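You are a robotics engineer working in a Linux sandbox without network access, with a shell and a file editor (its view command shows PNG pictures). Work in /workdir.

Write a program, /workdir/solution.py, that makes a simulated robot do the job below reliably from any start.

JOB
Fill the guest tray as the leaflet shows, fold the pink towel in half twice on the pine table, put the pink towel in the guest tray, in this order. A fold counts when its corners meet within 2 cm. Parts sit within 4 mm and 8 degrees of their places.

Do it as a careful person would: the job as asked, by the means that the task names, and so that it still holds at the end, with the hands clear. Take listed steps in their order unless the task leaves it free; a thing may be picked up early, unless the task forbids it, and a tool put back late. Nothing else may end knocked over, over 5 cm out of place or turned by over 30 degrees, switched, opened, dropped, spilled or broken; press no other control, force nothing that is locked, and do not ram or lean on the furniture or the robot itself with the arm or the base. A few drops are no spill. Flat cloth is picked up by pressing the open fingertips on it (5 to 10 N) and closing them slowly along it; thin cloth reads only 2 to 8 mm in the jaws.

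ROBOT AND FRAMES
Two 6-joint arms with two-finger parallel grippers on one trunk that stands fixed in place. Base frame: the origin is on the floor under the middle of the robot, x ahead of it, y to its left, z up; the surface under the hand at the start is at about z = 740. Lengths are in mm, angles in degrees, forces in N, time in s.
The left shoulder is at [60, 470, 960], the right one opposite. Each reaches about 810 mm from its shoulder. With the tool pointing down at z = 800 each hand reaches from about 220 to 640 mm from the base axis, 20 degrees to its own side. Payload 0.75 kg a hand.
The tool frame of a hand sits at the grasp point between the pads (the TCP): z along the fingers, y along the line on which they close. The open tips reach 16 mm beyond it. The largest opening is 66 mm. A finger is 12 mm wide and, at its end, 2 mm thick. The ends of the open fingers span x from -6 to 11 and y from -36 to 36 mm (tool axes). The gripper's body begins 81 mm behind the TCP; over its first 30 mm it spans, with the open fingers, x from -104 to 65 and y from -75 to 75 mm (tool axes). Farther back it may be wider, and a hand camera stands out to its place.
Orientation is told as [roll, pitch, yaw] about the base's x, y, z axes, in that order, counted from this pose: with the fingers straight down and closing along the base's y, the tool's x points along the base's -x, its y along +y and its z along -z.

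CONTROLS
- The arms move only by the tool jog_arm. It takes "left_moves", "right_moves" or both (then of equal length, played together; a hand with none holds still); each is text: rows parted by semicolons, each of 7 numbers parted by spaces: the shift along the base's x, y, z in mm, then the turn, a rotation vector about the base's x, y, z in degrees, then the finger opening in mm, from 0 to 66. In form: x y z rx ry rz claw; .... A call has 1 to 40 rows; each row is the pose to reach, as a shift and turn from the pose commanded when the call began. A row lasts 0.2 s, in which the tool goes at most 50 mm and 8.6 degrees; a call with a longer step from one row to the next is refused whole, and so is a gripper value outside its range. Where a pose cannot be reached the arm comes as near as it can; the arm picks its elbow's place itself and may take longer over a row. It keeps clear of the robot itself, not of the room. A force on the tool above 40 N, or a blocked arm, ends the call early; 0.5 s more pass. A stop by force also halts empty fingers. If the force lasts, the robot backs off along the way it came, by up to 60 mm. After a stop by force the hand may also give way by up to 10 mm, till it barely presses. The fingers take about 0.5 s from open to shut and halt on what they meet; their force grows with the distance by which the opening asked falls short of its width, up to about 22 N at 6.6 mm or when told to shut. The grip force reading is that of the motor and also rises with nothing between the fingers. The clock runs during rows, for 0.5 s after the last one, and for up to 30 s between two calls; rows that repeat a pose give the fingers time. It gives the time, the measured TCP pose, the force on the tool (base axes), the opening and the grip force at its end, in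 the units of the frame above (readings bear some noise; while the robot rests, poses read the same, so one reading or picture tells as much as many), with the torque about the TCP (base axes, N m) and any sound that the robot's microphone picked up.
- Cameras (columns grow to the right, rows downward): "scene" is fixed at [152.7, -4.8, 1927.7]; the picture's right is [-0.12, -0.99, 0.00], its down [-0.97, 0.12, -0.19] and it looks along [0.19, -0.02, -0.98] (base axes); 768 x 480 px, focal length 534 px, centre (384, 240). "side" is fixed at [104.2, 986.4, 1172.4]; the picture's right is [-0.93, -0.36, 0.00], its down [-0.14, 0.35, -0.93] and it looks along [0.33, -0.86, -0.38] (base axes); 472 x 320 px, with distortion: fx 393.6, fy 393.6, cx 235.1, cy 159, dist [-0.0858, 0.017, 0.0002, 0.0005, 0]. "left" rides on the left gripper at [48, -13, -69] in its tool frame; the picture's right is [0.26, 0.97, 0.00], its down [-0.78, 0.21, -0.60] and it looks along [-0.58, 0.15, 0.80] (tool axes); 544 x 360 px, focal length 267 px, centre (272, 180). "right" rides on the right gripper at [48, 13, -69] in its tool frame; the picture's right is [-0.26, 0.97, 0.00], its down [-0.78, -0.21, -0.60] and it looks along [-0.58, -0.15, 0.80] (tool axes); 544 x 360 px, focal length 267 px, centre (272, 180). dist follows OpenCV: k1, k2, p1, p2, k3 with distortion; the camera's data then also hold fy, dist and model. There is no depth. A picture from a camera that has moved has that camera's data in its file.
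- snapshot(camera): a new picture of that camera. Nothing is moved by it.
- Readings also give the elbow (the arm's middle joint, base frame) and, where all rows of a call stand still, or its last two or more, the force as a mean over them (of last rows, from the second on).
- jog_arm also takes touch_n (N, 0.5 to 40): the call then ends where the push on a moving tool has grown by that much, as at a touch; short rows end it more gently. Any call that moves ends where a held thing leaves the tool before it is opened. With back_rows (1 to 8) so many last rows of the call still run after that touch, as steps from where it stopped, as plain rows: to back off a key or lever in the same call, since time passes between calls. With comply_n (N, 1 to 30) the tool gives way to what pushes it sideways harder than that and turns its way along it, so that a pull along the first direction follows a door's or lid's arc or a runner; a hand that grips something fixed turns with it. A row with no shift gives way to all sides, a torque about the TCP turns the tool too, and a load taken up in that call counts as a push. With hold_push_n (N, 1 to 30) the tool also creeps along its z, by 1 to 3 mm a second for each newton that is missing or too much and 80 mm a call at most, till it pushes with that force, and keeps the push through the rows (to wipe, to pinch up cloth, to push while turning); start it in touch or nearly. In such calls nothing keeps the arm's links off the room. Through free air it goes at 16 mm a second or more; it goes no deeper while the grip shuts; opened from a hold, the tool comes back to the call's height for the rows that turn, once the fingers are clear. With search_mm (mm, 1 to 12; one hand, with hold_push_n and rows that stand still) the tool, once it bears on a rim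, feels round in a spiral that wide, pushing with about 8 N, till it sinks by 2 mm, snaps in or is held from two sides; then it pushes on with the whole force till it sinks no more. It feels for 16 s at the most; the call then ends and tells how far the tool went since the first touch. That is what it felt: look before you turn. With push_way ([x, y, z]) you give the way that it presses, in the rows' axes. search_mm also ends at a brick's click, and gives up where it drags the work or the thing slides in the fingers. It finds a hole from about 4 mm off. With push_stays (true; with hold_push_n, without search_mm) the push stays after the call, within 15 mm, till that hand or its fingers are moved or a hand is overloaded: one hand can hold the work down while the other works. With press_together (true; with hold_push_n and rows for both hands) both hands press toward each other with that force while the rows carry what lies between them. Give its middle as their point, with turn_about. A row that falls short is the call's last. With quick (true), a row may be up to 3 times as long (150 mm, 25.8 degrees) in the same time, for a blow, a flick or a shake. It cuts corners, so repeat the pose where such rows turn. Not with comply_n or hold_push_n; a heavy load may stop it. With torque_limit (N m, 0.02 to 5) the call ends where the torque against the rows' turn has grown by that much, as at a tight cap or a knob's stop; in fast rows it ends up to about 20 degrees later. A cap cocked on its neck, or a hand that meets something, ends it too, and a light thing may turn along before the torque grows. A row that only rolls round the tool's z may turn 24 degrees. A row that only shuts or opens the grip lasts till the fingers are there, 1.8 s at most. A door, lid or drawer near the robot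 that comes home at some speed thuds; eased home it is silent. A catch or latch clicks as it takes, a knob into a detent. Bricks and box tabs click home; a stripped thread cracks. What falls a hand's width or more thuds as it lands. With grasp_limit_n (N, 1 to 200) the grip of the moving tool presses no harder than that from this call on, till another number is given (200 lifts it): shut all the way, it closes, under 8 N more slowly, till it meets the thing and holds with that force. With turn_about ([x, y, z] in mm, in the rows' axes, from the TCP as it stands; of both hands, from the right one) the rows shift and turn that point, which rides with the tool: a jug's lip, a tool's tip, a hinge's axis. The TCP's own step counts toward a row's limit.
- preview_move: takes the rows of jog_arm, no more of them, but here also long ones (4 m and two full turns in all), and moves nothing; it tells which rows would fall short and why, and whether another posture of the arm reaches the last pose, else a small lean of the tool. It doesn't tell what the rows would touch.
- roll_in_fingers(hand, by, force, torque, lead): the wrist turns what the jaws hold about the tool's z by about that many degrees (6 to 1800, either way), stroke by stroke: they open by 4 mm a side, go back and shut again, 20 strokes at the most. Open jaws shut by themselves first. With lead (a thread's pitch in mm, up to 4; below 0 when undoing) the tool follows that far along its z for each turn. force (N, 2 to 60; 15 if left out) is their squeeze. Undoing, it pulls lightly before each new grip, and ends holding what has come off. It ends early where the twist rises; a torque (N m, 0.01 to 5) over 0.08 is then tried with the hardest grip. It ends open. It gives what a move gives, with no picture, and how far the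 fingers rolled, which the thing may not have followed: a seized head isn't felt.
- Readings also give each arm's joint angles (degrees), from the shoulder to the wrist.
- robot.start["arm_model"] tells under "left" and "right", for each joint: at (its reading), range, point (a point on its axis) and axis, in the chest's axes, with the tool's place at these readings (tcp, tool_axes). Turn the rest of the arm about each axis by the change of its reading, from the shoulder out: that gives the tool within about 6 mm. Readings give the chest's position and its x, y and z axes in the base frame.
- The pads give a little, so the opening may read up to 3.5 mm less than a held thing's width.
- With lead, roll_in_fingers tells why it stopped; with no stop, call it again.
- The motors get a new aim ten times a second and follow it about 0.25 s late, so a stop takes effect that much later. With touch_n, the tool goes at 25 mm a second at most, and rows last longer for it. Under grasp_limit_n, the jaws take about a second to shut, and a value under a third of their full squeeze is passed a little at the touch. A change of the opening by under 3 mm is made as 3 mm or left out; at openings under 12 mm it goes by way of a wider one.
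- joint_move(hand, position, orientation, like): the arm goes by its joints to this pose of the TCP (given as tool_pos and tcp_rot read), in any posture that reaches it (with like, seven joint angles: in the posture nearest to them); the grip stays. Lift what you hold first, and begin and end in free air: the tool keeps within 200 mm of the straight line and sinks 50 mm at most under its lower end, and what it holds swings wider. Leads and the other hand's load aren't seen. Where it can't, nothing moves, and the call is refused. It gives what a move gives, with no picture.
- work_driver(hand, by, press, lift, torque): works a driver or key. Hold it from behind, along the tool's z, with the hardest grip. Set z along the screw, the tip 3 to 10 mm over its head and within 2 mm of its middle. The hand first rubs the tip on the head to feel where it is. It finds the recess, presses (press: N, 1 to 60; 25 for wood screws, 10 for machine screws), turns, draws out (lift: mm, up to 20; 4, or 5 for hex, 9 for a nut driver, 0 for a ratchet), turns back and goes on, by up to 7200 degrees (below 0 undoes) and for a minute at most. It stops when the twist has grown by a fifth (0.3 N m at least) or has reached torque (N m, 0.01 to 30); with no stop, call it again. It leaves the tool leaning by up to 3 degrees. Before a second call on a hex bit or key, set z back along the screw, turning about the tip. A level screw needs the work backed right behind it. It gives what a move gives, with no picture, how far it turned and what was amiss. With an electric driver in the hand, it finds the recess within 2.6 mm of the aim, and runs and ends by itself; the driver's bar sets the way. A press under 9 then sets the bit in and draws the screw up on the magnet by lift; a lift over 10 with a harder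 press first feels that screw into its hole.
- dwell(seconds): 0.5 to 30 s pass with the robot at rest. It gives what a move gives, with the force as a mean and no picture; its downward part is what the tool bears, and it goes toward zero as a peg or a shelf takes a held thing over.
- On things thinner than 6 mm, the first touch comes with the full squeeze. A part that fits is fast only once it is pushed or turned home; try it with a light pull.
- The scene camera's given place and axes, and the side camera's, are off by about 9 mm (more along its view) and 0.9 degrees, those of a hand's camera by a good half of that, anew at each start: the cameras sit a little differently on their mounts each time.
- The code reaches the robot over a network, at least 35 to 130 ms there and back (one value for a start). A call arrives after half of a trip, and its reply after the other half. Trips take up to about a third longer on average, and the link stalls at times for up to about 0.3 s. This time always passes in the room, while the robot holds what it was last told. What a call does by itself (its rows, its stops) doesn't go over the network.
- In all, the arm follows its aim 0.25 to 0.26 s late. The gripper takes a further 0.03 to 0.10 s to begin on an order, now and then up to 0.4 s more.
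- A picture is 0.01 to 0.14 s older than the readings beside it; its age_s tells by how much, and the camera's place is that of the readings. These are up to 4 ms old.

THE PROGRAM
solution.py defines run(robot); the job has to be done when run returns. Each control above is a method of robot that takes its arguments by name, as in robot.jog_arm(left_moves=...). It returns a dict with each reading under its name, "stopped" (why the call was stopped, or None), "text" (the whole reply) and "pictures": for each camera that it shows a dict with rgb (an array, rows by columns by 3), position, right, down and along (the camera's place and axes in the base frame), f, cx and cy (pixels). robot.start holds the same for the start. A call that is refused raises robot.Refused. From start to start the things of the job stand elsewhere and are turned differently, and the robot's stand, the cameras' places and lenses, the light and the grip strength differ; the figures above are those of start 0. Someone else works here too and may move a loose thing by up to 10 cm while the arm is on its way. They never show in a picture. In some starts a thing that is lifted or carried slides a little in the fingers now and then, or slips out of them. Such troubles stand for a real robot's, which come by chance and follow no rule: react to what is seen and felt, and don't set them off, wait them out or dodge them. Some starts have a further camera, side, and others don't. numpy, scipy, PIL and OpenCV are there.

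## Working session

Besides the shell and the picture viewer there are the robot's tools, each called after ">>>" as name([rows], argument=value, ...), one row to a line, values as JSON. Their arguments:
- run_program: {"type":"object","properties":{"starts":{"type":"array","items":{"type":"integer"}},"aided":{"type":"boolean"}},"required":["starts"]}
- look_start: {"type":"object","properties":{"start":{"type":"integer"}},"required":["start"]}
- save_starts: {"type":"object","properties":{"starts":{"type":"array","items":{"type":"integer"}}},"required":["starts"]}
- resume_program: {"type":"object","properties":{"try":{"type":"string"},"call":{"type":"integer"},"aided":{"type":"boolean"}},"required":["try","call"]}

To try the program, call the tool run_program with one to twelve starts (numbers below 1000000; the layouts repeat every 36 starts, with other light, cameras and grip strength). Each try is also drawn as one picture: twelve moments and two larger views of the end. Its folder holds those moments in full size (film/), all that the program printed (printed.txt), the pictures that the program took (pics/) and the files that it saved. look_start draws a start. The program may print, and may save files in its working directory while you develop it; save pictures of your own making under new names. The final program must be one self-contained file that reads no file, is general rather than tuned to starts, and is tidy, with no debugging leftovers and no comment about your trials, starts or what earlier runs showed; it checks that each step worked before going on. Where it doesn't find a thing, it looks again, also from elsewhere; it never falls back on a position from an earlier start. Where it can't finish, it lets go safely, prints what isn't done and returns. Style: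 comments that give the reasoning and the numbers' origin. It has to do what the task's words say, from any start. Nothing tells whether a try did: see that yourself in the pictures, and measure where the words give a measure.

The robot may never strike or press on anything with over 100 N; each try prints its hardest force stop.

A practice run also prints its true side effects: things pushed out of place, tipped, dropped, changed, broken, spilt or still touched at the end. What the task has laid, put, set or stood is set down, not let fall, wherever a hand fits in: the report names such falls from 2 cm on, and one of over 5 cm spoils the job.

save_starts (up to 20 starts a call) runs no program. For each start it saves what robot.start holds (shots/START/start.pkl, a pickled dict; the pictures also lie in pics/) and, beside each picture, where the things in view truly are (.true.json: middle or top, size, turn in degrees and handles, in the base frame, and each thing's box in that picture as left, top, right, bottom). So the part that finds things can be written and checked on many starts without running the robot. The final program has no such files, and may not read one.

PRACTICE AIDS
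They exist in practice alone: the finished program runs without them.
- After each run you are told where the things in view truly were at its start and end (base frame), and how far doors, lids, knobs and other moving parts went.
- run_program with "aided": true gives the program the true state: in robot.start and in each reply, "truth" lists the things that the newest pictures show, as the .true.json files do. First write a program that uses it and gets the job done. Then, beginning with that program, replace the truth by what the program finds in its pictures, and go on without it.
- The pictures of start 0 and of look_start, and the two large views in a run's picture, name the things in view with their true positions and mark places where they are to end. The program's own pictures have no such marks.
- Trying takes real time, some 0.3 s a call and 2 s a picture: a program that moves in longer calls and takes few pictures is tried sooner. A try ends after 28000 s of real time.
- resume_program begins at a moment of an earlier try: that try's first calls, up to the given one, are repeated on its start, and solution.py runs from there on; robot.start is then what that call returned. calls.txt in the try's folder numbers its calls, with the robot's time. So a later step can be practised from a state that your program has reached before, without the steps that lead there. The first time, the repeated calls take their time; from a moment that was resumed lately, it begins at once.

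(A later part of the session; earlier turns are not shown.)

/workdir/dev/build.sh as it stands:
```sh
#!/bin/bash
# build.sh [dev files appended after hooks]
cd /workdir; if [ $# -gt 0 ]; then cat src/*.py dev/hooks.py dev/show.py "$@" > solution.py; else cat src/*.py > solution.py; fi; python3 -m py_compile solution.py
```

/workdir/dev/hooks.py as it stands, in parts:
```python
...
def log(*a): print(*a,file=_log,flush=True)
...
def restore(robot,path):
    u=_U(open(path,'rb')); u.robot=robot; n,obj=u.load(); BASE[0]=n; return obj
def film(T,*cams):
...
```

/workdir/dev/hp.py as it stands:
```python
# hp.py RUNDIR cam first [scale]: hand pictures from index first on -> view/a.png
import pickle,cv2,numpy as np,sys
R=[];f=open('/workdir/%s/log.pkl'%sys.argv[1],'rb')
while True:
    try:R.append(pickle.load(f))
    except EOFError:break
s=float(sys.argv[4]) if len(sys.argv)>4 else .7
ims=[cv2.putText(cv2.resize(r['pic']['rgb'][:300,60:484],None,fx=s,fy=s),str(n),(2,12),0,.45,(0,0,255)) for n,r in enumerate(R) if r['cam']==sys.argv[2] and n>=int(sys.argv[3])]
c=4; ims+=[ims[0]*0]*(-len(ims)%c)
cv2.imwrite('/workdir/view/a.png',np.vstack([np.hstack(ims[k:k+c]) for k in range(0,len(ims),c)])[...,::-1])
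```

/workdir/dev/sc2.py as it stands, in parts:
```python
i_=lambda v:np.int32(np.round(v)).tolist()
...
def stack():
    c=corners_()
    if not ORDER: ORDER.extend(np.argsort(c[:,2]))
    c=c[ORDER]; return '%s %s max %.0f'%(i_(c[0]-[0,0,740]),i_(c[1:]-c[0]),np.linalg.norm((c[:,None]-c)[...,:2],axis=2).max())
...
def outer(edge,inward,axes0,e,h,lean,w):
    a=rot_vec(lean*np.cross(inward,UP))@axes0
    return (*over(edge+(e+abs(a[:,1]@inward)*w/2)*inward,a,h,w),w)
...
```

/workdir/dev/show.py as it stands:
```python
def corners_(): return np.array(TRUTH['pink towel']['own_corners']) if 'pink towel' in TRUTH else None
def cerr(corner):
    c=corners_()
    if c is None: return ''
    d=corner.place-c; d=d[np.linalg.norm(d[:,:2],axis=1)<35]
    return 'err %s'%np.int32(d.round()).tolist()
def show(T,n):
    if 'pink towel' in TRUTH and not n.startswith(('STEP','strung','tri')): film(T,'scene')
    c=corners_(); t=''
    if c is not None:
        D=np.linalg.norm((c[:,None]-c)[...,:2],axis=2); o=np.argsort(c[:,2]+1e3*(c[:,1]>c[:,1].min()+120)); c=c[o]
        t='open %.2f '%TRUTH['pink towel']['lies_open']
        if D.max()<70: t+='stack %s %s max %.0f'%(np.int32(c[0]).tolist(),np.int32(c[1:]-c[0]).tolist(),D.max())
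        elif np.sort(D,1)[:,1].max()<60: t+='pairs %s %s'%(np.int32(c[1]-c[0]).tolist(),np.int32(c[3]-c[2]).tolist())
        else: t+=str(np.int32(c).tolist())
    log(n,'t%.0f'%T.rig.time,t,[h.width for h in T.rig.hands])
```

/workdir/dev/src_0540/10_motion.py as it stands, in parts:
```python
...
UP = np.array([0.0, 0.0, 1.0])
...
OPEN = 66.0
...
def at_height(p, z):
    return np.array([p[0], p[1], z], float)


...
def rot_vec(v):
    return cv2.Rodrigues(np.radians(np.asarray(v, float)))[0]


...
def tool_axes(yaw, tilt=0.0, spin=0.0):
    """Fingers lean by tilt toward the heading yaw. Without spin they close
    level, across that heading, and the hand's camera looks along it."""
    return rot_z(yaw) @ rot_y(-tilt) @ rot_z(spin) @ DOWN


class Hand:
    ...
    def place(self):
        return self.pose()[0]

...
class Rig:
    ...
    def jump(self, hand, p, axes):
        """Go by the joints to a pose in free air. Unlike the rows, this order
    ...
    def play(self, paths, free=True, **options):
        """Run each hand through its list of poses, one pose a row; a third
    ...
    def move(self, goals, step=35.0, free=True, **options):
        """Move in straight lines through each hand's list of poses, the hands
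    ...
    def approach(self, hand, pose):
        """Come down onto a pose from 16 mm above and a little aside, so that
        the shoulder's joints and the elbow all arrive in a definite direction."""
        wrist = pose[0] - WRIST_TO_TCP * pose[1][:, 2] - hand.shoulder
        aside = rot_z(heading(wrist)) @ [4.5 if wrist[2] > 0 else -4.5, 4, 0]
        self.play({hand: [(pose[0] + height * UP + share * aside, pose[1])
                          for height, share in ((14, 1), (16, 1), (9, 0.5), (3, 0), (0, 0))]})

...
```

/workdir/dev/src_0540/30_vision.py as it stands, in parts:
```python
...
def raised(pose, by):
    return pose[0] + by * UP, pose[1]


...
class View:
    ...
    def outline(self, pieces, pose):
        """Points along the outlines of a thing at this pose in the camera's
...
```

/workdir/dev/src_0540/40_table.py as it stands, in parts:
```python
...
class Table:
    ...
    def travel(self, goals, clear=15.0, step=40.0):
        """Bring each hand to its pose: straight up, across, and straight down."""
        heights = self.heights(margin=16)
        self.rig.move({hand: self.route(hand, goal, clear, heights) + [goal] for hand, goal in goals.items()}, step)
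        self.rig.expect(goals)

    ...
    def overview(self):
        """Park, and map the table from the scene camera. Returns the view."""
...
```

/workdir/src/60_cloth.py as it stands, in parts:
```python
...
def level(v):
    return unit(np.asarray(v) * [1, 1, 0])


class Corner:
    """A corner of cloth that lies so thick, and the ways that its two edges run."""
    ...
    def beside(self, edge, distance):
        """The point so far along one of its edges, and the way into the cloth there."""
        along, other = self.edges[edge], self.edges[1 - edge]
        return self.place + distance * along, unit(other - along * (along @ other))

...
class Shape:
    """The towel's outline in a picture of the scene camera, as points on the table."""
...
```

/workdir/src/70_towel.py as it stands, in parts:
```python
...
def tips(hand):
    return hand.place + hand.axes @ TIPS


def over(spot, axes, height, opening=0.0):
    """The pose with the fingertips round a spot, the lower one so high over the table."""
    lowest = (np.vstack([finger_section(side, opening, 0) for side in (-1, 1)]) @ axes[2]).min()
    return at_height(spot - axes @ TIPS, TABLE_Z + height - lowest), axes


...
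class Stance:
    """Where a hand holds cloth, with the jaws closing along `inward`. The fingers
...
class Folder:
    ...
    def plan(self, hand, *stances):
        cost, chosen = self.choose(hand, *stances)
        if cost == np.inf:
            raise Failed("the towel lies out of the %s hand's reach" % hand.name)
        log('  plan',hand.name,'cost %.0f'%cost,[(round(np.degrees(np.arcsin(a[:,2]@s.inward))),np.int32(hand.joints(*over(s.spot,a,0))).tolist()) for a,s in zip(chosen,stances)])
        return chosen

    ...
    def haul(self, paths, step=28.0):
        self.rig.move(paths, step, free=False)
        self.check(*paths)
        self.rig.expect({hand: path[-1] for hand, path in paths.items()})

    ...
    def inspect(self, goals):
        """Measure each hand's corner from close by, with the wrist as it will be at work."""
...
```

View /workdir/view/a.png

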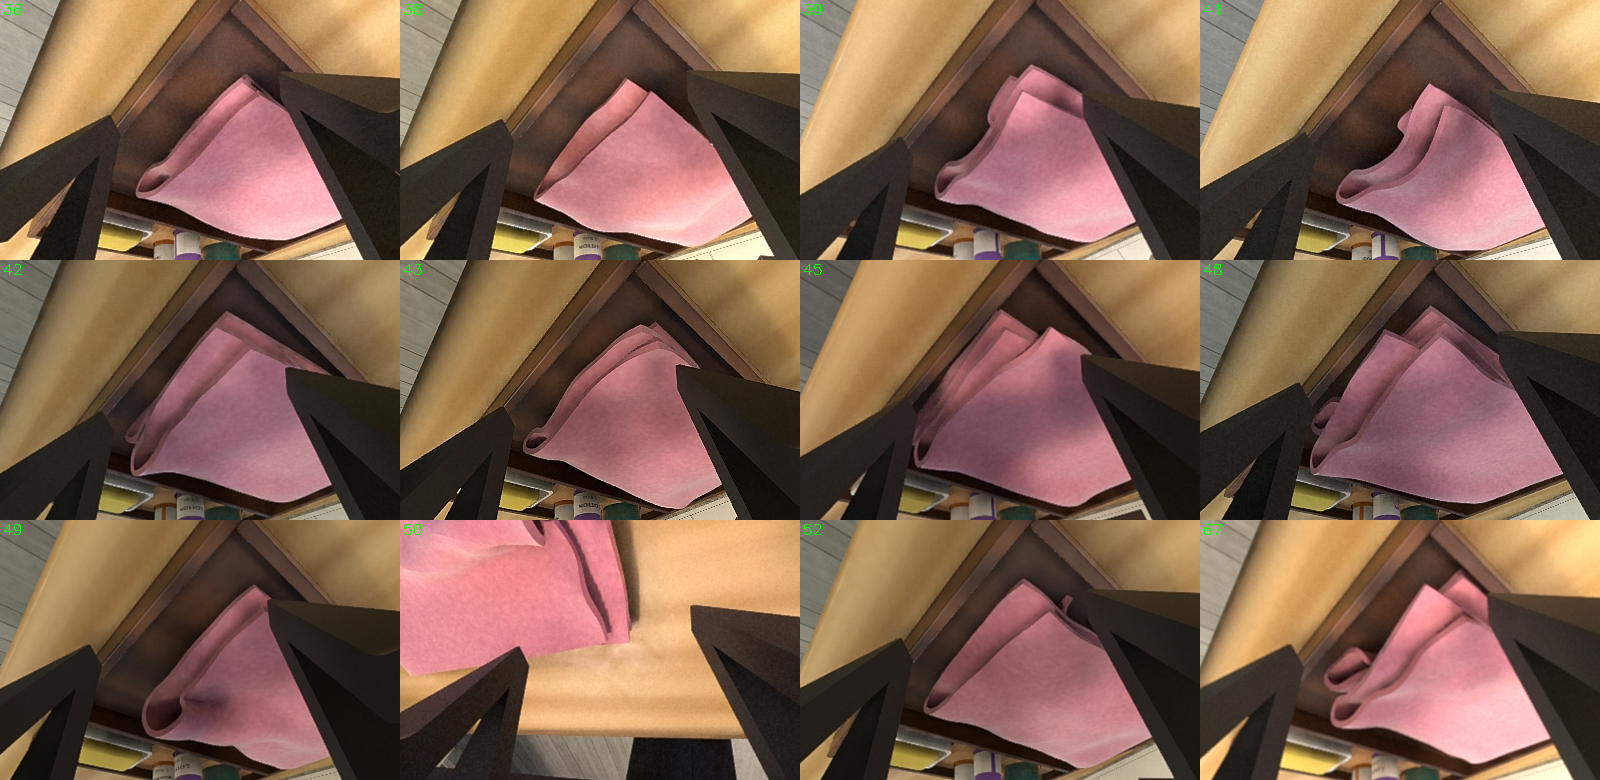

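```bash
cd /workdir
cat >> dev/sc2.py <<'E'
FOLD=((-4,0,24,63),(8,0,24,58),(16,3,22,50),(22,10,18,44),(29,16,15,36),(36,20,15,28),(42,22,15,20),(46,22,15,12),(48,22,15,4),(48,22,15,0))
def fold_edge(F,aside):
    T=F.table; shape=Shape(T.overview()); box=cv2.boxPoints(cv2.minAreaRect(np.float32(shape.outline[:,:2]))); box=np.array([at_height(p,740) for p in box]); box=box[np.argsort(box[:,1])]
    near,far=sorted(box[2:],key=lambda p:p[0]); inward=level(box[:2].mean(0)-box[2:].mean(0))
    c=Corner(near,[level(far-near),inward],16); F.mishaps=1
    try: F.inspect({T.rig.left:(c,tool_axes(0,10))})
    except Failed: pass
    return c.beside(0,aside)
def turn3(F,prof=FOLD,aside=55,off=0,quick=True):
    T,rig=F.table,F.rig; H=rig.left
    edge,inward=fold_edge(F,aside); edge=edge+off*inward
    log('TRIAL',prof[-1],'aside',aside,'off',off,stack(),'edge',i_(edge))
    a=F.plan(H,Stance(edge+40*inward,inward,(15,),height=20),Stance(edge+25*inward,inward,(24,),opening=OPEN))[0]
    a0=rot_vec(-15*np.cross(inward,UP))@a
    first=outer(edge,inward,a0,-12,0,28,66)
    T.travel({H:(*raised(first,45),first[2])},20); rig.approach(H,raised(first,3))
    rig.play({H:[first]*5},False,hold_push_n=3,push_way=[0,0,-1]); dz=H.place[2]-first[0][2]
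    rig.jump(H,*raised(first,20)); rig.approach(H,raised(first,dz+1))
    P=lambda edge,rows:[outer(edge,inward,a0,e,h+dz,l,w) for e,h,l,w in rows]
    rig.play({H:P(edge,prof+prof[-1:])},False); film(T,'left'); log('  closed dz %.1f'%dz,H.width,stack())
    start=tips(H); e,h=prof[-1][:2]; spot=at_height(edge+e*inward,740); spot[1]=215-e
    F.haul({H:[over(start+30*inward,a,120),over(start+100*inward,a,235),over(spot+165*inward,a,245)]},20)
    rig.robot.dwell(seconds=1); film(T,'left'); log('  hang',H.width,stack())
    rig.play({H:[over(spot+al*inward,a,z+h-17) for al,z in ((120,180),(75,135),(45,100),(25,75))]},False,quick=True)
    F.haul({H:[over(spot+al*inward,a,z) for al,z in ((5,h+20),(0,h))]},20); log('  laid',H.width)
    edge=spot-e*inward
    rig.play({H:P(edge,prof[-3:2:-1])},False)
    rig.move({H:[(H.place-18*inward+8*UP,H.axes),(H.place-30*inward+60*UP,H.axes)]},12,free=False); film(T,'left'); log('  end',stack())
E
cat > dev/exp26.py <<'E'
@guarded
def run(robot):
    F=restore(robot,'/workdir/runs/047_start29/ck_packet.pkl'); T=F.table; T.side=False; log('RESUMED 0')
    for k in (dict(),dict(aside=40)): turn3(F,**k)
E
dev/build.sh dev/sc2.py dev/exp26.py
```

```text
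(no output)
```

>>> resume_program(try="047_start29", call=475, aided=true)

```text
start 29: the program ran to its end; ended at 813 s after 37 calls; force stops 0; side effects: none; picture: runs/056_start29/film.png
truly, at the start (base frame, mm): soap dish middle [442.0, 399.0, 750.0], turned -50.0 degrees; guest soap middle [653.0, 260.0, 752.0], turned 67.0 degrees; tumbler middle [552.0, 171.0, 784.0], turned 143.0 degrees; guest lotion middle [301.0, 148.0, 780.0], turned 109.0 degrees; guest shampoo middle [532.0, 280.0, 780.0], turned 28.0 degrees; pink towel middle [470.0, 4.0, 760.0], its own corners [[352.0, 36.0, 743.0], [432.0, -59.0, 743.0], [567.0, -128.0, 744.0], [370.0, 14.0, 764.0]], 28% lying open; pine table top [615.0, -100.0, 740.0], turned -90.0 degrees; guest tray top [445.0, -338.0, 745.0], turned -90.0 degrees
truly, at the end (base frame, mm): soap dish middle [367.0, -481.0, 755.0], turned 90.0 degrees; guest soap middle [365.0, -483.0, 761.0], turned 90.0 degrees; tumbler middle [536.0, -481.0, 789.0], turned 16.0 degrees; guest lotion middle [459.0, -460.0, 784.0], turned -36.0 degrees; guest shampoo middle [458.0, -503.0, 784.0], turned -71.0 degrees; pink towel middle [363.0, 117.0, 752.0], its own corners [[238.0, 61.0, 744.0], [268.0, 16.0, 743.0], [299.0, 25.0, 755.0], [299.0, 41.0, 763.0]], 33% lying open; pine table top [615.0, -100.0, 740.0], turned -90.0 degrees; guest tray top [445.0, -338.0, 745.0], turned -90.0 degrees; guest tray middle [445.0, -385.0, 752.0], turned -90.0 degrees
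```

```bash
cd /workdir; grep -v -e LOOK -e FILM -e fit -e plan runs/056_start29/log.txt; python3 dev/hp.py runs/056_start29 left 0 0.9
```

```text
RESUMED 0
  inspect left 2 [ 3.1 -3.7  0. ] err []
TRIAL (48, 22, 15, 0) aside 55 off 0 [323, 0, 3] [[-7, -2, 5], [1, -8, 13], [8, 2, 21]] max 16 edge [377, 208, 740]
  closed dz 0.2 10.2 [324, -5, 3] [[-7, -2, 5], [2, -6, 14], [8, 6, 21]] max 17
  hang 10.0 [302, 16, 37] [[4, -8, 5], [20, -29, 29], [17, -35, 51]] max 39
  laid 10.0
  end [300, 20, 3] [[2, -21, 0], [16, -13, 12], [15, 3, 20]] max 27
  inspect left 1 [15.2  2.3  0. ] err []
TRIAL (48, 22, 15, 0) aside 40 off 0 [300, 20, 3] [[2, -21, 0], [16, -13, 12], [15, 3, 20]] max 27 edge [366, 215, 740]
  closed dz 0.3 10.0 [300, 19, 3] [[3, -20, 0], [16, -13, 12], [15, 3, 20]] max 26
  hang 9.9 [236, 7, 77] [[22, 4, -17], [54, -23, 0], [54, -26, 23]] max 60
  laid 9.9
  end [238, 61, 4] [[30, -45, -1], [61, -36, 11], [61, -20, 19]] max 71
```

View /workdir/view/a.png

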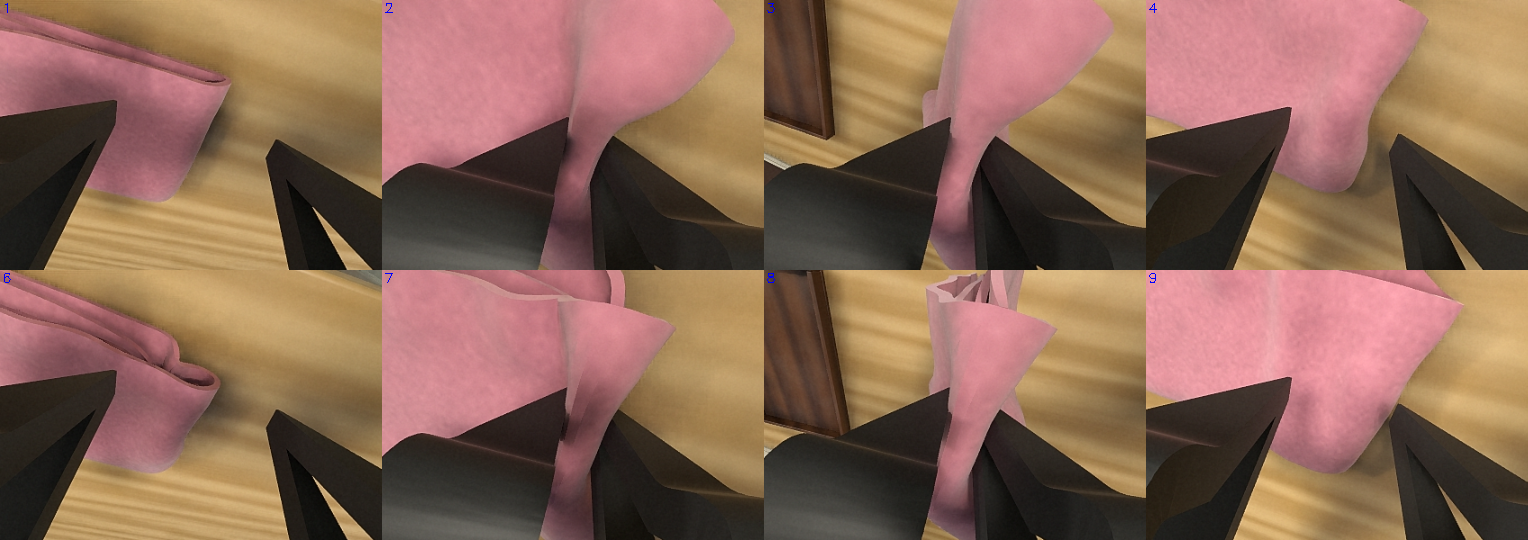

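```bash
cd /workdir; ls; wc -l src/*.py; cat src/70_towel.py
```

```text
__pycache__
dev
pics
runs
shots
solution.py
src
start0
view
   353 src/10_motion.py
    74 src/20_shapes.py
   497 src/30_vision.py
   171 src/40_table.py
   409 src/50_parts.py
   138 src/60_cloth.py
   538 src/70_towel.py
    23 src/80_run.py
  2203 total


# --------------------------------------------------------------------------
# Spreading, folding and stowing the towel
# --------------------------------------------------------------------------

TIPS = np.array([2.5, 0.0, TIP])         # the middle between the fingertips, in tool axes
# The towel is strung out along this x, from where it hangs to where the left hand ends.
STRING_X, HANG_Y, STRING_END = 390.0, -10.0, 480.0
# How far inside a tip or an edge the inner finger pins the cloth. Less slips out.
STRIP_DEPTH, EDGE_DEPTH, TIP_DEPTH = 30.0, 38.0, 40.0
# How far along an edge from its corner one layer is held, and the strip and the
# packet. These are held near enough to their middle to hang straight.
BESIDE, ASIDE = 20.0, 55.0
# The pinch of the packet, row by row: how far inside the lowest layer's edge and how high the outer
# fingertip is, the added lean, and the opening. An edge clings to the tip that pushes it, and pushed along
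# the table it would crumple. So the tip goes the way of a page being turned, toward the waiting inner finger.
PAGE_TURN = ((-18, 0, 11, 66), (-5, -1, 9, 63), (6, 0, 9, 60), (9, 11, 5, 56), (14, 22, 0, 50), (21, 29, 0, 42),
             (28, 32, 0, 32), (33, 32, 0, 22), (37, 32, 0, 12), (39, 32, 0, 4), (39, 32, 0, 0), (39, 32, 0, 0))
PAGE_DEPTH, PAGE_HEIGHT = PAGE_TURN[-1][:2]


def tips(hand):
    return hand.place + hand.axes @ TIPS


def over(spot, axes, height, opening=0.0):
    """The pose with the fingertips round a spot, the lower one so high over the table."""
    lowest = (np.vstack([finger_section(side, opening, 0) for side in (-1, 1)]) @ axes[2]).min()
    return at_height(spot - axes @ TIPS, TABLE_Z + height - lowest), axes


def leant(axes, inward, lean):
    """These tool axes, with the fingers pointing so much more inward."""
    return rot_vec(lean * np.cross(inward, UP)) @ axes


def page_turn(edge, inward, axes, floor):
    """The poses of PAGE_TURN at an edge that lies so high over the table."""
    poses = []
    for depth, height, lean, opening in PAGE_TURN:
        tool = leant(axes, inward, lean)
        middle = edge + (depth + abs(tool[:, 1] @ inward) * opening / 2) * inward
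        poses.append((*over(middle, tool, floor + height, opening), opening))
    return poses


class Stance:
    """Where a hand holds cloth, with the jaws closing along `inward`. The fingers
    point that way by one of the `leans`, the first if possible. With flip = -1
    the cloth has been turned over, so that the fingers have changed sides."""

    def __init__(self, spot, inward, leans, flip=1, opening=0.0, height=0.0):
        self.spot, self.inward, self.leans, self.flip = spot, inward, leans, flip
        self.opening, self.height = opening, height

    def axes(self, way, tilt, lean):
        return leant(tool_axes(heading(self.inward) + 90 * way * self.flip, tilt), self.inward, lean)


class Folder:
    """The towel begins as a heap, in which no corner can be told. But the lowest
    point of a hanging cloth is a corner, and the lowest point when it hangs by
    a corner is the opposite one. From those two it is spread, then folded."""

    def __init__(self, table):
        self.table, self.rig, self.world = table, table.rig, table.world
        self.folds = 0                       # 3 once it has been laid in the tray
        self.centre = None                   # of the towel, as last seen lying
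        self.rounds = self.mishaps = 0       # the latter counts failed rounds in a row

    @property
    def home(self):
        """Where the near right corner is to lie: within both hands' reach, and clear of the tray."""
        return np.array([320.0, max(-8, self.table.tray.corners()[:, 1].max() + 80), TABLE_Z])

    # ---- holding cloth

    def strain(self, hand, stance, axes, heights):
        pose = over(stance.spot, axes, stance.height, stance.opening)
        # The robot keeps its hands off its own platform, which ends at x = 250.
        if not (hand.can_reach(*pose) and hand.can_reach(*raised(pose, 40))) or (pose[0] - 60 * axes[:, 2])[0] < 256:
            return np.inf
        if self.table.clearance(gripper_points(hand, stance.opening), raised(pose, 1), heights) < 0:
            return np.inf
        q = hand.joints(*pose) - hand.zero
        return 0.03 * abs(q[5]) + 0.5 * np.maximum([abs(q[5]) - 145, 50 - q[2], 25 - q[4], abs(q[3]) - 80], 0).sum()

    def choose(self, hand, *stances):
        """The cheapest tool axes for one hold through these stances, and their cost. A tilt
        about the closing line gains reach; it is the same in all, or the cloth would be wrung."""
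        heights, best = self.table.heights(heap=0), (np.inf, None)
        for tilt, way in sorted(itertools.product(range(-44, 45, 4), (1, -1)), key=lambda pair: abs(pair[0])):
            cost, chosen = abs(tilt), []
            for stance in stances:
                if cost < best[0]:
                    options = [(abs(lean - stance.leans[0]), stance.axes(way, tilt, lean)) for lean in stance.leans]
                    more, axes = min(((more + self.strain(hand, stance, axes, heights), axes) for more, axes in options),
                                     key=lambda pair: pair[0])
                    cost, chosen = cost + more, chosen + [axes]
            if cost < best[0]:
                best = (cost, chosen)
        return best

    def plan(self, hand, *stances):
        cost, chosen = self.choose(hand, *stances)
        if cost == np.inf:
            raise Failed("the towel lies out of the %s hand's reach" % hand.name)
        log('  plan',hand.name,'cost %.0f'%cost,[(round(np.degrees(np.arcsin(a[:,2]@s.inward))),np.int32(hand.joints(*over(s.spot,a,0))).tolist()) for a,s in zip(chosen,stances)])
        return chosen

    def pinch(self, holds, depth, opening, force=7.0):
        """The inner finger pins the cloth so deep inside an edge, while the outer one
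        sweeps over the table and lifts the edge against it. Each hand's hold is
        the edge, the way inward, and the tool's axes."""
        rig = self.rig
        rows = {hand: [(*over(edge + (depth - abs(axes[:, 1] @ inward) * width / 2) * inward, axes, 1, width), width)
                       for width in np.linspace(opening, 0, 9)] for hand, (edge, inward, axes) in holds.items()}
        self.table.travel({hand: (*raised(poses[0], 45), poses[0][2]) for hand, poses in rows.items()}, 20)
        for hand, poses in rows.items():
            rig.approach(hand, raised(poses[0], 3))
        # Five rows give the push time to find the table, whose height is known to 3 mm.
        rig.play({hand: poses[:1] * 4 + poses + poses[-1:] for hand, poses in rows.items()}, False,
                 hold_push_n=force, push_way=[0, 0, -1])
        rig.expect({})
        if any(hand.opening for hand in rows):
            rig.grip({hand: 0 for hand in rows}, 3)
        log('  closed',[(h.width,round((tips(h)-e)@u),round(tips(h)[2]-740)) for h,(e,u,s) in holds.items()])
        for hand in rows:
            rig.jump(hand, *raised(hand.pose(), 30))
        self.check(*rows)

    def check(self, *hands):
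        """One layer reads 2.2 mm or more in the jaws."""
        if self.rig.stopped:
            raise Failed(self.rig.stopped)
        for hand in hands:
            if hand.width < 1.0:
                raise Failed("the %s hand has lost the towel" % hand.name)

    def haul(self, paths, step=28.0):
        self.rig.move(paths, step, free=False)
        self.check(*paths)
        self.rig.expect({hand: path[-1] for hand, path in paths.items()})

    def release(self, outward):
        """The pinch in reverse: the inner finger stays, and the cloth unrolls after the outer one."""
        self.rig.play({hand: [(at_height(hand.place + way * opening / 2, hand.place[2] + abs(hand.axes[2, 1]) * opening / 2),
                               hand.axes, opening) for opening in (11, 22, 33, 44)] for hand, way in outward.items()}, False)
        # On its way out, the inner finger brushes down a flap that has stayed upright.
        self.rig.move({hand: [(hand.place + 22 * way + 2 * UP, hand.axes), (hand.place + 30 * way + 60 * UP, hand.axes)]
                       for hand, way in outward.items()}, 15, free=False)

    def inspect(self, goals):
        """Measure each hand's corner from close by, with the wrist as it will be at work."""
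        self.table.travel({hand: (*self.table.look_pose(hand, corner.place + 30 * corner.inward, axes, 190), OPEN)
                           for hand, (corner, axes) in goals.items()}, 20)
        for hand, (corner, _) in goals.items():
            view = self.world.look(hand.name)
            was=corner.place
            corner.fit(view, 20)
            n=corner.fit(view, 8)
            log('  inspect',hand.name,n,corner.place-was,cerr(corner))
            if n < (1 if self.mishaps else 2):
                raise Failed("a corner of the towel is not where it was")

    # ---- spreading

    def take_tip(self, hand, shape, ways):
        """Pinch the outline's farthest point in the first of these ways that the hand
        can reach. Returns whether there was one."""
        for way in ways:
            tip, inward = shape.tip(toward(way))
            cost, chosen = self.choose(hand, Stance(tip + 10 * inward, inward, (5, 10, 15, 20), opening=56))
            if cost < np.inf:
                log('  take',hand.name,tip,heading(inward),'cost %.0f'%cost)
                self.pinch({hand: (tip, inward, chosen[0])}, TIP_DEPTH, 56)
                return True
        return False

    def take_ridge(self, hand, shape):
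        """Press both fingers on the cloth, well inside its outline, and shut them evenly.
        A sweep from the edge would drag the tray along. Returns whether a place was in reach."""
        inside = CELL * ndimage.distance_transform_edt(self.table.towel & (self.table.heights(heap=0, margin=20) < TABLE_Z + BOARD_Z))
        for least, turn in itertools.product((0.9, 0.5), 50 * self.rounds + np.arange(0, 180, 45)):
            spots = GROUND[inside > least * inside.max()]
            for spot in spots[np.argsort(np.linalg.norm(spots - hand.shoulder, axis=1))[:1]]:
                cost, chosen = self.choose(hand, Stance(spot, toward(turn), (0,), opening=OPEN, height=BOARD_Z + 2))
                if cost < np.inf:
                    log('  ridge',spot,turn)
                    pose = over(spot, chosen[0], HEAP_HEIGHT, OPEN)
                    self.table.travel({hand: (*pose, OPEN)}, 20)
                    # The push finds the cloth at 16 mm/s or more, which takes up to 20 rows.
                    self.rig.play({hand: [(*pose, opening) for opening in [OPEN] * 21 + [*np.linspace(OPEN, 0, 12)]]}, False,
                                  hold_push_n=8, push_way=[0, 0, -1])
                    self.rig.jump(hand, *raised(hand.pose(), 30))
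                    self.check(hand)
                    return True
        return False

    def fetch(self, shape):
        """What lies on the tray, or out of the left hand's reach, the right one brings to the middle of the table."""
        right = self.rig.right
        if not (not self.on_tray(shape) and self.take_tip(right, shape, range(90, 450, 45))
                or self.take_ridge(right, shape) or self.take_tip(right, shape, range(90, 450, 45))):
            raise Failed("the towel lies out of reach")
        # It is lifted clear of the bottles before it goes sideways.
        self.haul({right: [raised(right.pose(), 200), over(right.place, tool_axes(right.bearing(right.place), 25), 480)]})
        self.put_down(right, np.array([STRING_X, 110, TABLE_Z]))

    def on_tray(self, shape):
        inside = (shape.outline - self.table.tray.place) @ self.table.tray.pose()[1]
        return (np.abs(inside[:, :2]) < TRAY_HALF - 20).all(1).any()

    def put_down(self, hand, spot):
        axes = tool_axes(hand.bearing(spot), 30)
        self.rig.move({hand: [over(spot, axes, height) for height in (max(tips(hand)[2] - TABLE_Z, 50), 50)]}, 28, free=False)
        self.rig.grip({hand: 40}, 2)
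        self.rig.move({hand: [raised(hand.pose(), 70)]}, 20)

    def string_out(self):
        """Let the towel hang from the left hand, and lay it down as a rope along y."""
        left = self.rig.left
        top, end = np.array([STRING_X, HANG_Y, TABLE_Z + DIAGONAL + 35]), np.array([STRING_X, STRING_END, TABLE_Z + 25])
        hanging, upright = tool_axes(left.bearing(top), 20), tool_axes(0)
        self.haul({left: [raised(left.pose(), 150), (top, hanging)]}, 35)
        self.rig.robot.dwell(seconds=1)
        self.haul({left: [(top - 25 * UP, hanging), (top + 330 * LEFT - 400 * UP, upright), (end, upright)]})

    def take_diagonal(self, shape):
        """Get two opposite corners into the hands. Returns how much cloth is between them."""
        left, right = self.rig.hands
        # After a failed round it lies along y. Taken by its ends again, it would keep the same tangle.
        first = 180 + (35, -20, 0, 20, -35)[self.rounds % 5] if self.rounds else 125
        if self.on_tray(shape) or not self.take_tip(left, shape, first + np.arange(0, 360, 30)):
            self.fetch(shape)
            raise Failed("the towel had to be fetched")
        for _ in range(4):
            self.string_out()
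            shape = Shape(self.world.look("scene"))
            length = norm((shape.tip(-LEFT)[0] - tips(left))[:2])
            show(self.table,'strung %.0f'%length)
            if length > DIAGONAL - TIP_DEPTH - 25:
                if not self.take_tip(right, shape, [-90]):
                    break
                return length - TIP_DEPTH
            self.release({left: LEFT})
            if not self.take_tip(left, shape, [-90]):
                break
        raise Failed("no two opposite corners of the towel were found")

    def pair(self, axes, x, height, span):
        """A pose for each hand, so far apart along y, over the towel's place."""
        middle = self.home[1] + LENGTH / 2
        return {hand: over(np.array([x, middle + hand.side * span / 2, 0]), axes[hand], height) for hand in self.rig.hands}

    def haul_pair(self, axes, *legs):
        poses = [self.pair(axes, *leg) for leg in legs]
        self.haul({hand: [pose[hand] for pose in poses] for hand in self.rig.hands})

    def swing_pair(self, axes, *rows):
        poses = [self.pair(axes, *row) for row in rows]
        self.rig.play({hand: [pose[hand] for pose in poses] for hand in self.rig.hands}, False, quick=True)
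        self.check(*self.rig.hands)

    def lay_out(self, axes, span, *legs):
        """Let the towel hang between the hands, just clear of the table, then sweep it away from the
        robot and go on through these (x, height). At 325 mm/s the lower edge trails; slowly, it tucks under."""
< truncated lines 289-300 >
...axes(0, 5), right: tool_axes(0, 20)}
        for slack in (90, 200):
            # Slack and a shake let both triangles drop; taut, they would stay rolled up.
            self.haul_pair(axes, (420, 250, span - 110), (410, 380 + slack / 3, span - slack))
            self.swing_pair(axes, *((410 + x, 380 + slack / 3 + z, span - slack) for x, z in ([(60, -40)] * 2 + [(-50, 30)] * 2) * 2 + [(0, 0)]))
            self.lay_out(axes, span - 10, (515, 80), (530, 35))
            shape = Shape(self.world.look("scene"))
            apexes = {hand: shape.tip(toward(180 - 35 * hand.side))[0] for hand in rig.hands}
            show(self.table,'triangle')
            for hand in shape.uppermost(apexes):
                edges = np.array([at_height(tips(other), TABLE_Z) - apexes[hand] for other in (self.partner(hand), hand)])
                apex = Corner(apexes[hand], unit(edges), LAYER)
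                ok=shape.has(apex,20)
                log('  apex',hand.name,np.int32(np.linalg.norm(edges, axis=1)),ok,round(apex.gap),cerr(apex))
                if ok and (np.abs(np.linalg.norm(edges, axis=1) - [LENGTH - 45, WIDTH - 50]) < [60, 100]).all():
                    return apex, hand
        raise Failed("the towel has not opened")

    def partner(self, hand):
        return self.rig.right if hand is self.rig.left else self.rig.left

    def spread(self, shape):
        """Get a long edge into the hands, and lay the towel out by it."""
        apex, taker = self.lay_triangles(self.take_diagonal(shape))
        keeper = self.partner(taker)
        edge, inward = apex.beside(0, BESIDE + 2)
        end = Stance(self.home + [200, LENGTH / 2 + taker.side * (LENGTH / 2 - 21), 0], level([-1, -taker.side, 0]), (6, 12, 0), -1, height=25)
        taking, laying = self.plan(taker, Stance(edge + 10 * inward, inward, (4, 8, 12), opening=56), end)
        self.haul({taker: [over(tips(taker), taker.axes, 12)]})
        self.release({taker: taker.side * LEFT})
        self.pinch({taker: (edge, inward, taking)}, TIP_DEPTH, 56)
        self.lay_out({taker: laying, keeper: keeper.axes}, LENGTH - 60, (510, 70), (520, 25))
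        self.release({taker: -end.inward, keeper: keeper.side * LEFT})

    # ---- folding

    def home_corners(self):
        """The two near corners as they are meant to lie."""
        return {self.rig.right: Corner(self.home, [LEFT, AHEAD], LAYER),
                self.rig.left: Corner(self.home + LENGTH * LEFT, [AHEAD, -LEFT], LAYER)}

    @staticmethod
    def near_edge(hand, corner):
        """Where a hand holds the near edge beside its corner, and the way into the cloth there."""
        return corner.beside(0 if hand.side < 0 else 1, BESIDE)

    def landing(self, hand, corner):
        """Where a hand lets go of a corner, so that it falls on this one."""
        edge, inward = self.near_edge(hand, corner)
        return Stance(edge + 31 * inward - 5 * LEFT, inward, (-15, -10), height=16)

    def first_stances(self, hand, corner):
        edge, inward = self.near_edge(hand, corner)
        return Stance(edge + 14 * inward, inward, (5, 9), opening=48), self.landing(hand, self.home_corners()[hand])

    def first_fold(self, held):
        """Pick the towel up by the corners of a long edge, lay half of it down, and bring
        those corners back onto the other two. That makes a strip along y."""
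        rig = self.rig
        plans = {hand: self.plan(hand, *self.first_stances(hand, corner)) for hand, corner in held.items()}
        seen = {hand: corner.place for hand, corner in held.items()}
        self.inspect({hand: (corner, plans[hand][0]) for hand, corner in held.items()})
        self.pinch({hand: (*self.near_edge(hand, corner), plans[hand][0]) for hand, corner in held.items()}, EDGE_DEPTH, 48)
        axes, span = {hand: plans[hand][1] for hand in rig.hands}, norm(tips(rig.left) - tips(rig.right)) - 10
        for _ in range(3):
            self.lay_out(axes, span, (495, 100))
            shape, lower = Shape(self.world.look("scene")), self.home_corners()
            ok=[shape.has(corner, 45) or shape.hides(corner) for corner in lower.values()]
            show(self.table,'half %s %s'%(ok,[(c.place,round(c.gap),cerr(c)) for c in lower.values()]))
            if all(ok) and self.long_edge(lower):
                break
        else:
            raise Failed("the towel does not hang flat")
        for hand in rig.hands:    # the scene camera errs here as it did at the corners now held
            lower[hand].place = lower[hand].place + held[hand].place - seen[hand]
        # The hands stop short, where the lower corners still show, since those may have been dragged.
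        self.haul({hand: [over(self.landing(hand, corner).spot + short * AHEAD, axes[hand], height)
                          for short, height in ((90, 92), (60, 66), (35, 38))] for hand, corner in lower.items()}, 20)
        for hand, corner in lower.items():
            was=corner.place
            n=corner.fit(self.world.look(hand.name), 16, (44, 80) if hand is rig.left else (80, 44))
            log('  hover',hand.name,n,corner.place-was,cerr(corner))
        ends = {hand: self.landing(hand, corner) for hand, corner in lower.items()}
        self.haul({hand: [over(end.spot, axes[hand], end.height + more) for more in (10, 0)] for hand, end in ends.items()}, 12)
        log('  landed',[(np.round(h.place-over(e.spot,axes[h],e.height)[0],1).tolist(),h.width) for h,e in ends.items()]); show(self.table,'landed')
        self.release({hand: -end.inward for hand, end in ends.items()})

    def turn_over(self, hand, goal):
        """Swing the held end of the strip through an arch, a little lower than half the strip is long."""
        start, path = tips(hand), []
        for t in np.linspace(0, 1, 15)[1:]:
            done = (1 - np.cos(np.pi * t)) / 4 + t / 2
            path.append(over(start + done * (goal[0] + goal[1] @ TIPS - start), hand.between(hand.pose(), goal, done)[1],
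                             150 * np.sin(np.pi * t) + 20 + 16 * t))
        self.rig.play({hand: path}, False)
        self.check(hand)

    def second_fold(self, corners):
        """The left end goes onto the right one. Only the left hand reaches both."""
        left = self.rig.left

        def stances():
            (edge, inward), (target, back) = corners[3].beside(0, ASIDE), corners[0].beside(1, ASIDE)
            return (Stance(edge + 10 * inward, inward, (14,), opening=44),
                    Stance(target + 22 * back, back, (15, 10, 5, 0, -5, -10), -1, height=18))

        taking, laying = self.plan(left, *stances())
        self.inspect({left: (corners[0], laying)})
        self.inspect({left: (corners[3], taking)})
        source, target = stances()
        taking, laying = self.plan(left, source, target)
        self.pinch({left: (*corners[3].beside(0, ASIDE), taking)}, STRIP_DEPTH, 44, 5)
        show(self.table,'pinched')
        self.turn_over(left, over(target.spot, laying, 0))
        self.haul({left: [over(target.spot, laying, 18)]}, 8)
        log('  landed',left.place-over(target.spot,laying,18)[0],left.width)
        self.release({left: -target.inward})

    def turn_up(self, hand, edge, inward, axes):
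        """Get all four layers of the packet's open end between the fingers."""
        rig, first = self.rig, page_turn(edge, inward, axes, 0)[0]
        self.table.travel({hand: (*raised(first, 45), OPEN)}, 20)
        rig.approach(hand, raised(first, 3))
        # The tip has to meet the lowest layer, 6 mm thick, so the table is felt first.
        rig.play({hand: [first] * 5}, False, hold_push_n=3, push_way=[0, 0, -1])
        poses = page_turn(edge, inward, axes, hand.place[2] - first[0][2])
        rig.jump(hand, *raised(poses[0], 20))
        rig.approach(hand, raised(poses[0], 1))
        rig.play({hand: poses[1:]}, False)
        log('  closed',[(hand.width,round((tips(hand)-edge)@inward),round(tips(hand)[2]-740))],'floor %.1f'%(poses[0][0][2]-first[0][2]))
        self.check(hand)
        if hand.width < 7.0:                 # each layer reads about 2 mm
            self.turn_down(hand, poses, inward)
            raise Failed("a layer of the towel has slipped out")

    def turn_down(self, hand, poses, inward):
        """Go back through these poses of the page turn, till the end lies, and draw the hand off."""
        self.rig.play({hand: poses[:3:-1]}, False)
        self.rig.move({hand: [(hand.place - back * inward + up * UP, hand.axes) for back, up in ((18, 6), (30, 60))]}, 12, free=False)

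    def stow(self, corner):
        """Take the packet by its open end, which locks the corners together, and lay it along the bay."""
        right, tray = self.rig.right, self.table.tray

        def stances():
            edge, inward = corner.beside(1, ASIDE)
            spot = tray.place + tray.pose()[1] @ (TOWEL_BAY[0] + [PAGE_DEPTH - LENGTH / 4, WIDTH / 4 + 2 - ASIDE, 0])
            return (Stance(edge + PAGE_DEPTH * inward, inward, (15,), height=PAGE_HEIGHT), Stance(edge + 25 * inward, inward, (22,), opening=OPEN),
                    Stance(spot, level(tray.pose()[1][:, 0]), (15, 10, 5), height=PAGE_HEIGHT))

        self.inspect({right: (corner, self.plan(right, *stances())[0])})
        # From aslant, the lowest layer's edge shows under the others.
        self.inspect({right: (corner, leant(self.plan(right, *stances())[0], stances()[0].inward, 30))})
        self.table.follow(self.world.look("scene"), tray)
        taking, _, laying = self.plan(right, *stances())
        (edge, inward), spot, ahead = corner.beside(1, ASIDE), stances()[2].spot, stances()[2].inward
        self.turn_up(right, edge + 5 * self.mishaps * inward, inward, taking)
        show(self.table,'scooped')
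        start, upright = tips(right), rot_z(heading(inward) - heading(ahead)) @ laying
        self.haul({right: [over(start + 30 * inward, upright, 120), over(start + 100 * inward, upright, 245)]}, 20)
        self.haul({right: [over(spot + 165 * ahead, laying, 250)]}, 22)
        self.rig.robot.dwell(seconds=1)
        show(self.table,'hanging'); film(self.table,'side')
        low = POCKET_Z + PAGE_HEIGHT
        self.rig.play({right: [over(spot + along * ahead, laying, low + height)
                               for along, height in ((120, 163), (75, 118), (45, 83), (25, 58))]}, False, quick=True)
        self.haul({right: [over(spot + along * ahead, laying, low + height) for along, height in ((5, 20), (0, 0))]}, 20)
        show(self.table,'laid')
        self.turn_down(right, page_turn(spot - PAGE_DEPTH * ahead, ahead, laying, POCKET_Z + 1), ahead)
        self.table.travel({right:(*self.table.look_pose(right,spot-43*ahead+30*np.cross(UP,ahead),tool_axes(-35,15),170),OPEN)},20); film(self.table,'right')

    # ---- judging, and the next step

    @staticmethod
    def long_edge(corners):
        one, other = corners.values()
        return bool(one and other) and abs(norm(one.place - other.place) - LENGTH) < 28

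    @staticmethod
    def measures(shape, corners, length, width):
        """Whether the towel lies as a rectangle of this size along y and x, with all four corners."""
        if None in corners:
            return False
        sides = [norm(corners[k].place - corners[k - 1].place) for k in range(4)]
        log('  sides',np.int32(sides),'area %.2f'%(shape.area/length/width))
        return (max(abs(sides[0] - length), abs(sides[2] - length) - 15, abs(sides[1] - width), abs(sides[3] - width)) < 22
                and 0.93 < shape.area / (length * width) < 1.2)

    def is_stowed(self, shape):
        inside = (shape.outline - self.table.tray.place) @ self.table.tray.pose()[1] - TOWEL_BAY[0]
        return (np.abs(inside[:, :2]) < TOWEL_BAY[1] + 12).all() and 0.9 < shape.area / (LENGTH * WIDTH / 4) < 1.4

    def step(self, shape):
        """Do what comes next for the towel as it lies."""
        left, right = self.rig.hands
        corners = shape.corners(LAYER * 2 ** min(self.folds, 2))
        show(self.table,'STEP folds %d area %.2f %s'%(self.folds,shape.area/LENGTH/WIDTH,[c and round(c.gap) for c in corners]))
        if self.mishaps > 2:                 # as it lies, it is no use trying again
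            corners = [None] * 4
        if self.folds == 2 and self.measures(shape, corners, LENGTH / 2 + 8, WIDTH / 2 + 8):
            checkpoint('fold2_%d'%self.rounds,self)
            self.stow(corners[0])
            self.folds = 3
            return
        if self.folds == 1 and self.measures(shape, corners, LENGTH, WIDTH / 2 + 4):
            checkpoint('fold1_%d'%self.rounds,self)
            self.second_fold(corners)
            self.folds = 2
            return
        self.folds = 0
        near = {right: corners[0], left: corners[3]}
        if (shape.area > 0.7 * LENGTH * WIDTH and self.long_edge(near)
                and all(self.choose(hand, *self.first_stances(hand, corner))[0] < np.inf for hand, corner in near.items())):
            checkpoint('flat_%d'%self.rounds,self)
            self.first_fold(near)
            self.folds = 1
            return
        self.spread(shape)

    def recover(self):
        """After a mishap: lay down what is still held."""
        for hand in self.rig.hands:
            if hand.opening == 0 and hand.width < 1.0:
                self.rig.grip({hand: 40})
                self.rig.move({hand: [raised(hand.pose(), 50)]}, 20)
        holding = [hand for hand in self.rig.hands if hand.opening == 0]
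        for hand in holding:
            high = tips(hand)[2] > TABLE_Z + 70
            if high:
                self.put_down(hand, np.array([STRING_X + 30, 150 + 130 * hand.side, TABLE_Z]))
            else:
                self.rig.move({hand: [over(tips(hand), hand.axes, 8)]}, 10, free=False)
                self.release({hand: level(self.centre - tips(hand)) * -1})

    def find(self):
        """The towel's shape as the scene camera shows it, or else a hand's."""
        view = self.table.overview()
        self.table.follow(view, self.table.tray)
        for view in itertools.chain([view], self.table.tour()):
            with contextlib.suppress(Failed):
                return Shape(view)
        raise Failed("the towel is not to be seen")

    def work(self):
        trouble = "it does not come to lie as it should"
        for self.rounds in range(30):
            shape = self.find()
            self.centre = shape.outline.mean(0)
            if self.folds == 3 and self.is_stowed(shape):
                return
            try:
                self.step(shape)
                self.mishaps = 0
            except Failed as failure:
                trouble, self.mishaps = str(failure), (self.mishaps + 1) % 4
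                log('FAILED',trouble)
                with contextlib.suppress(Failed):
                    self.recover()
        raise Failed("the towel is not %s: %s" % ("folded" if self.folds < 2 else "in the tray", trouble))
```

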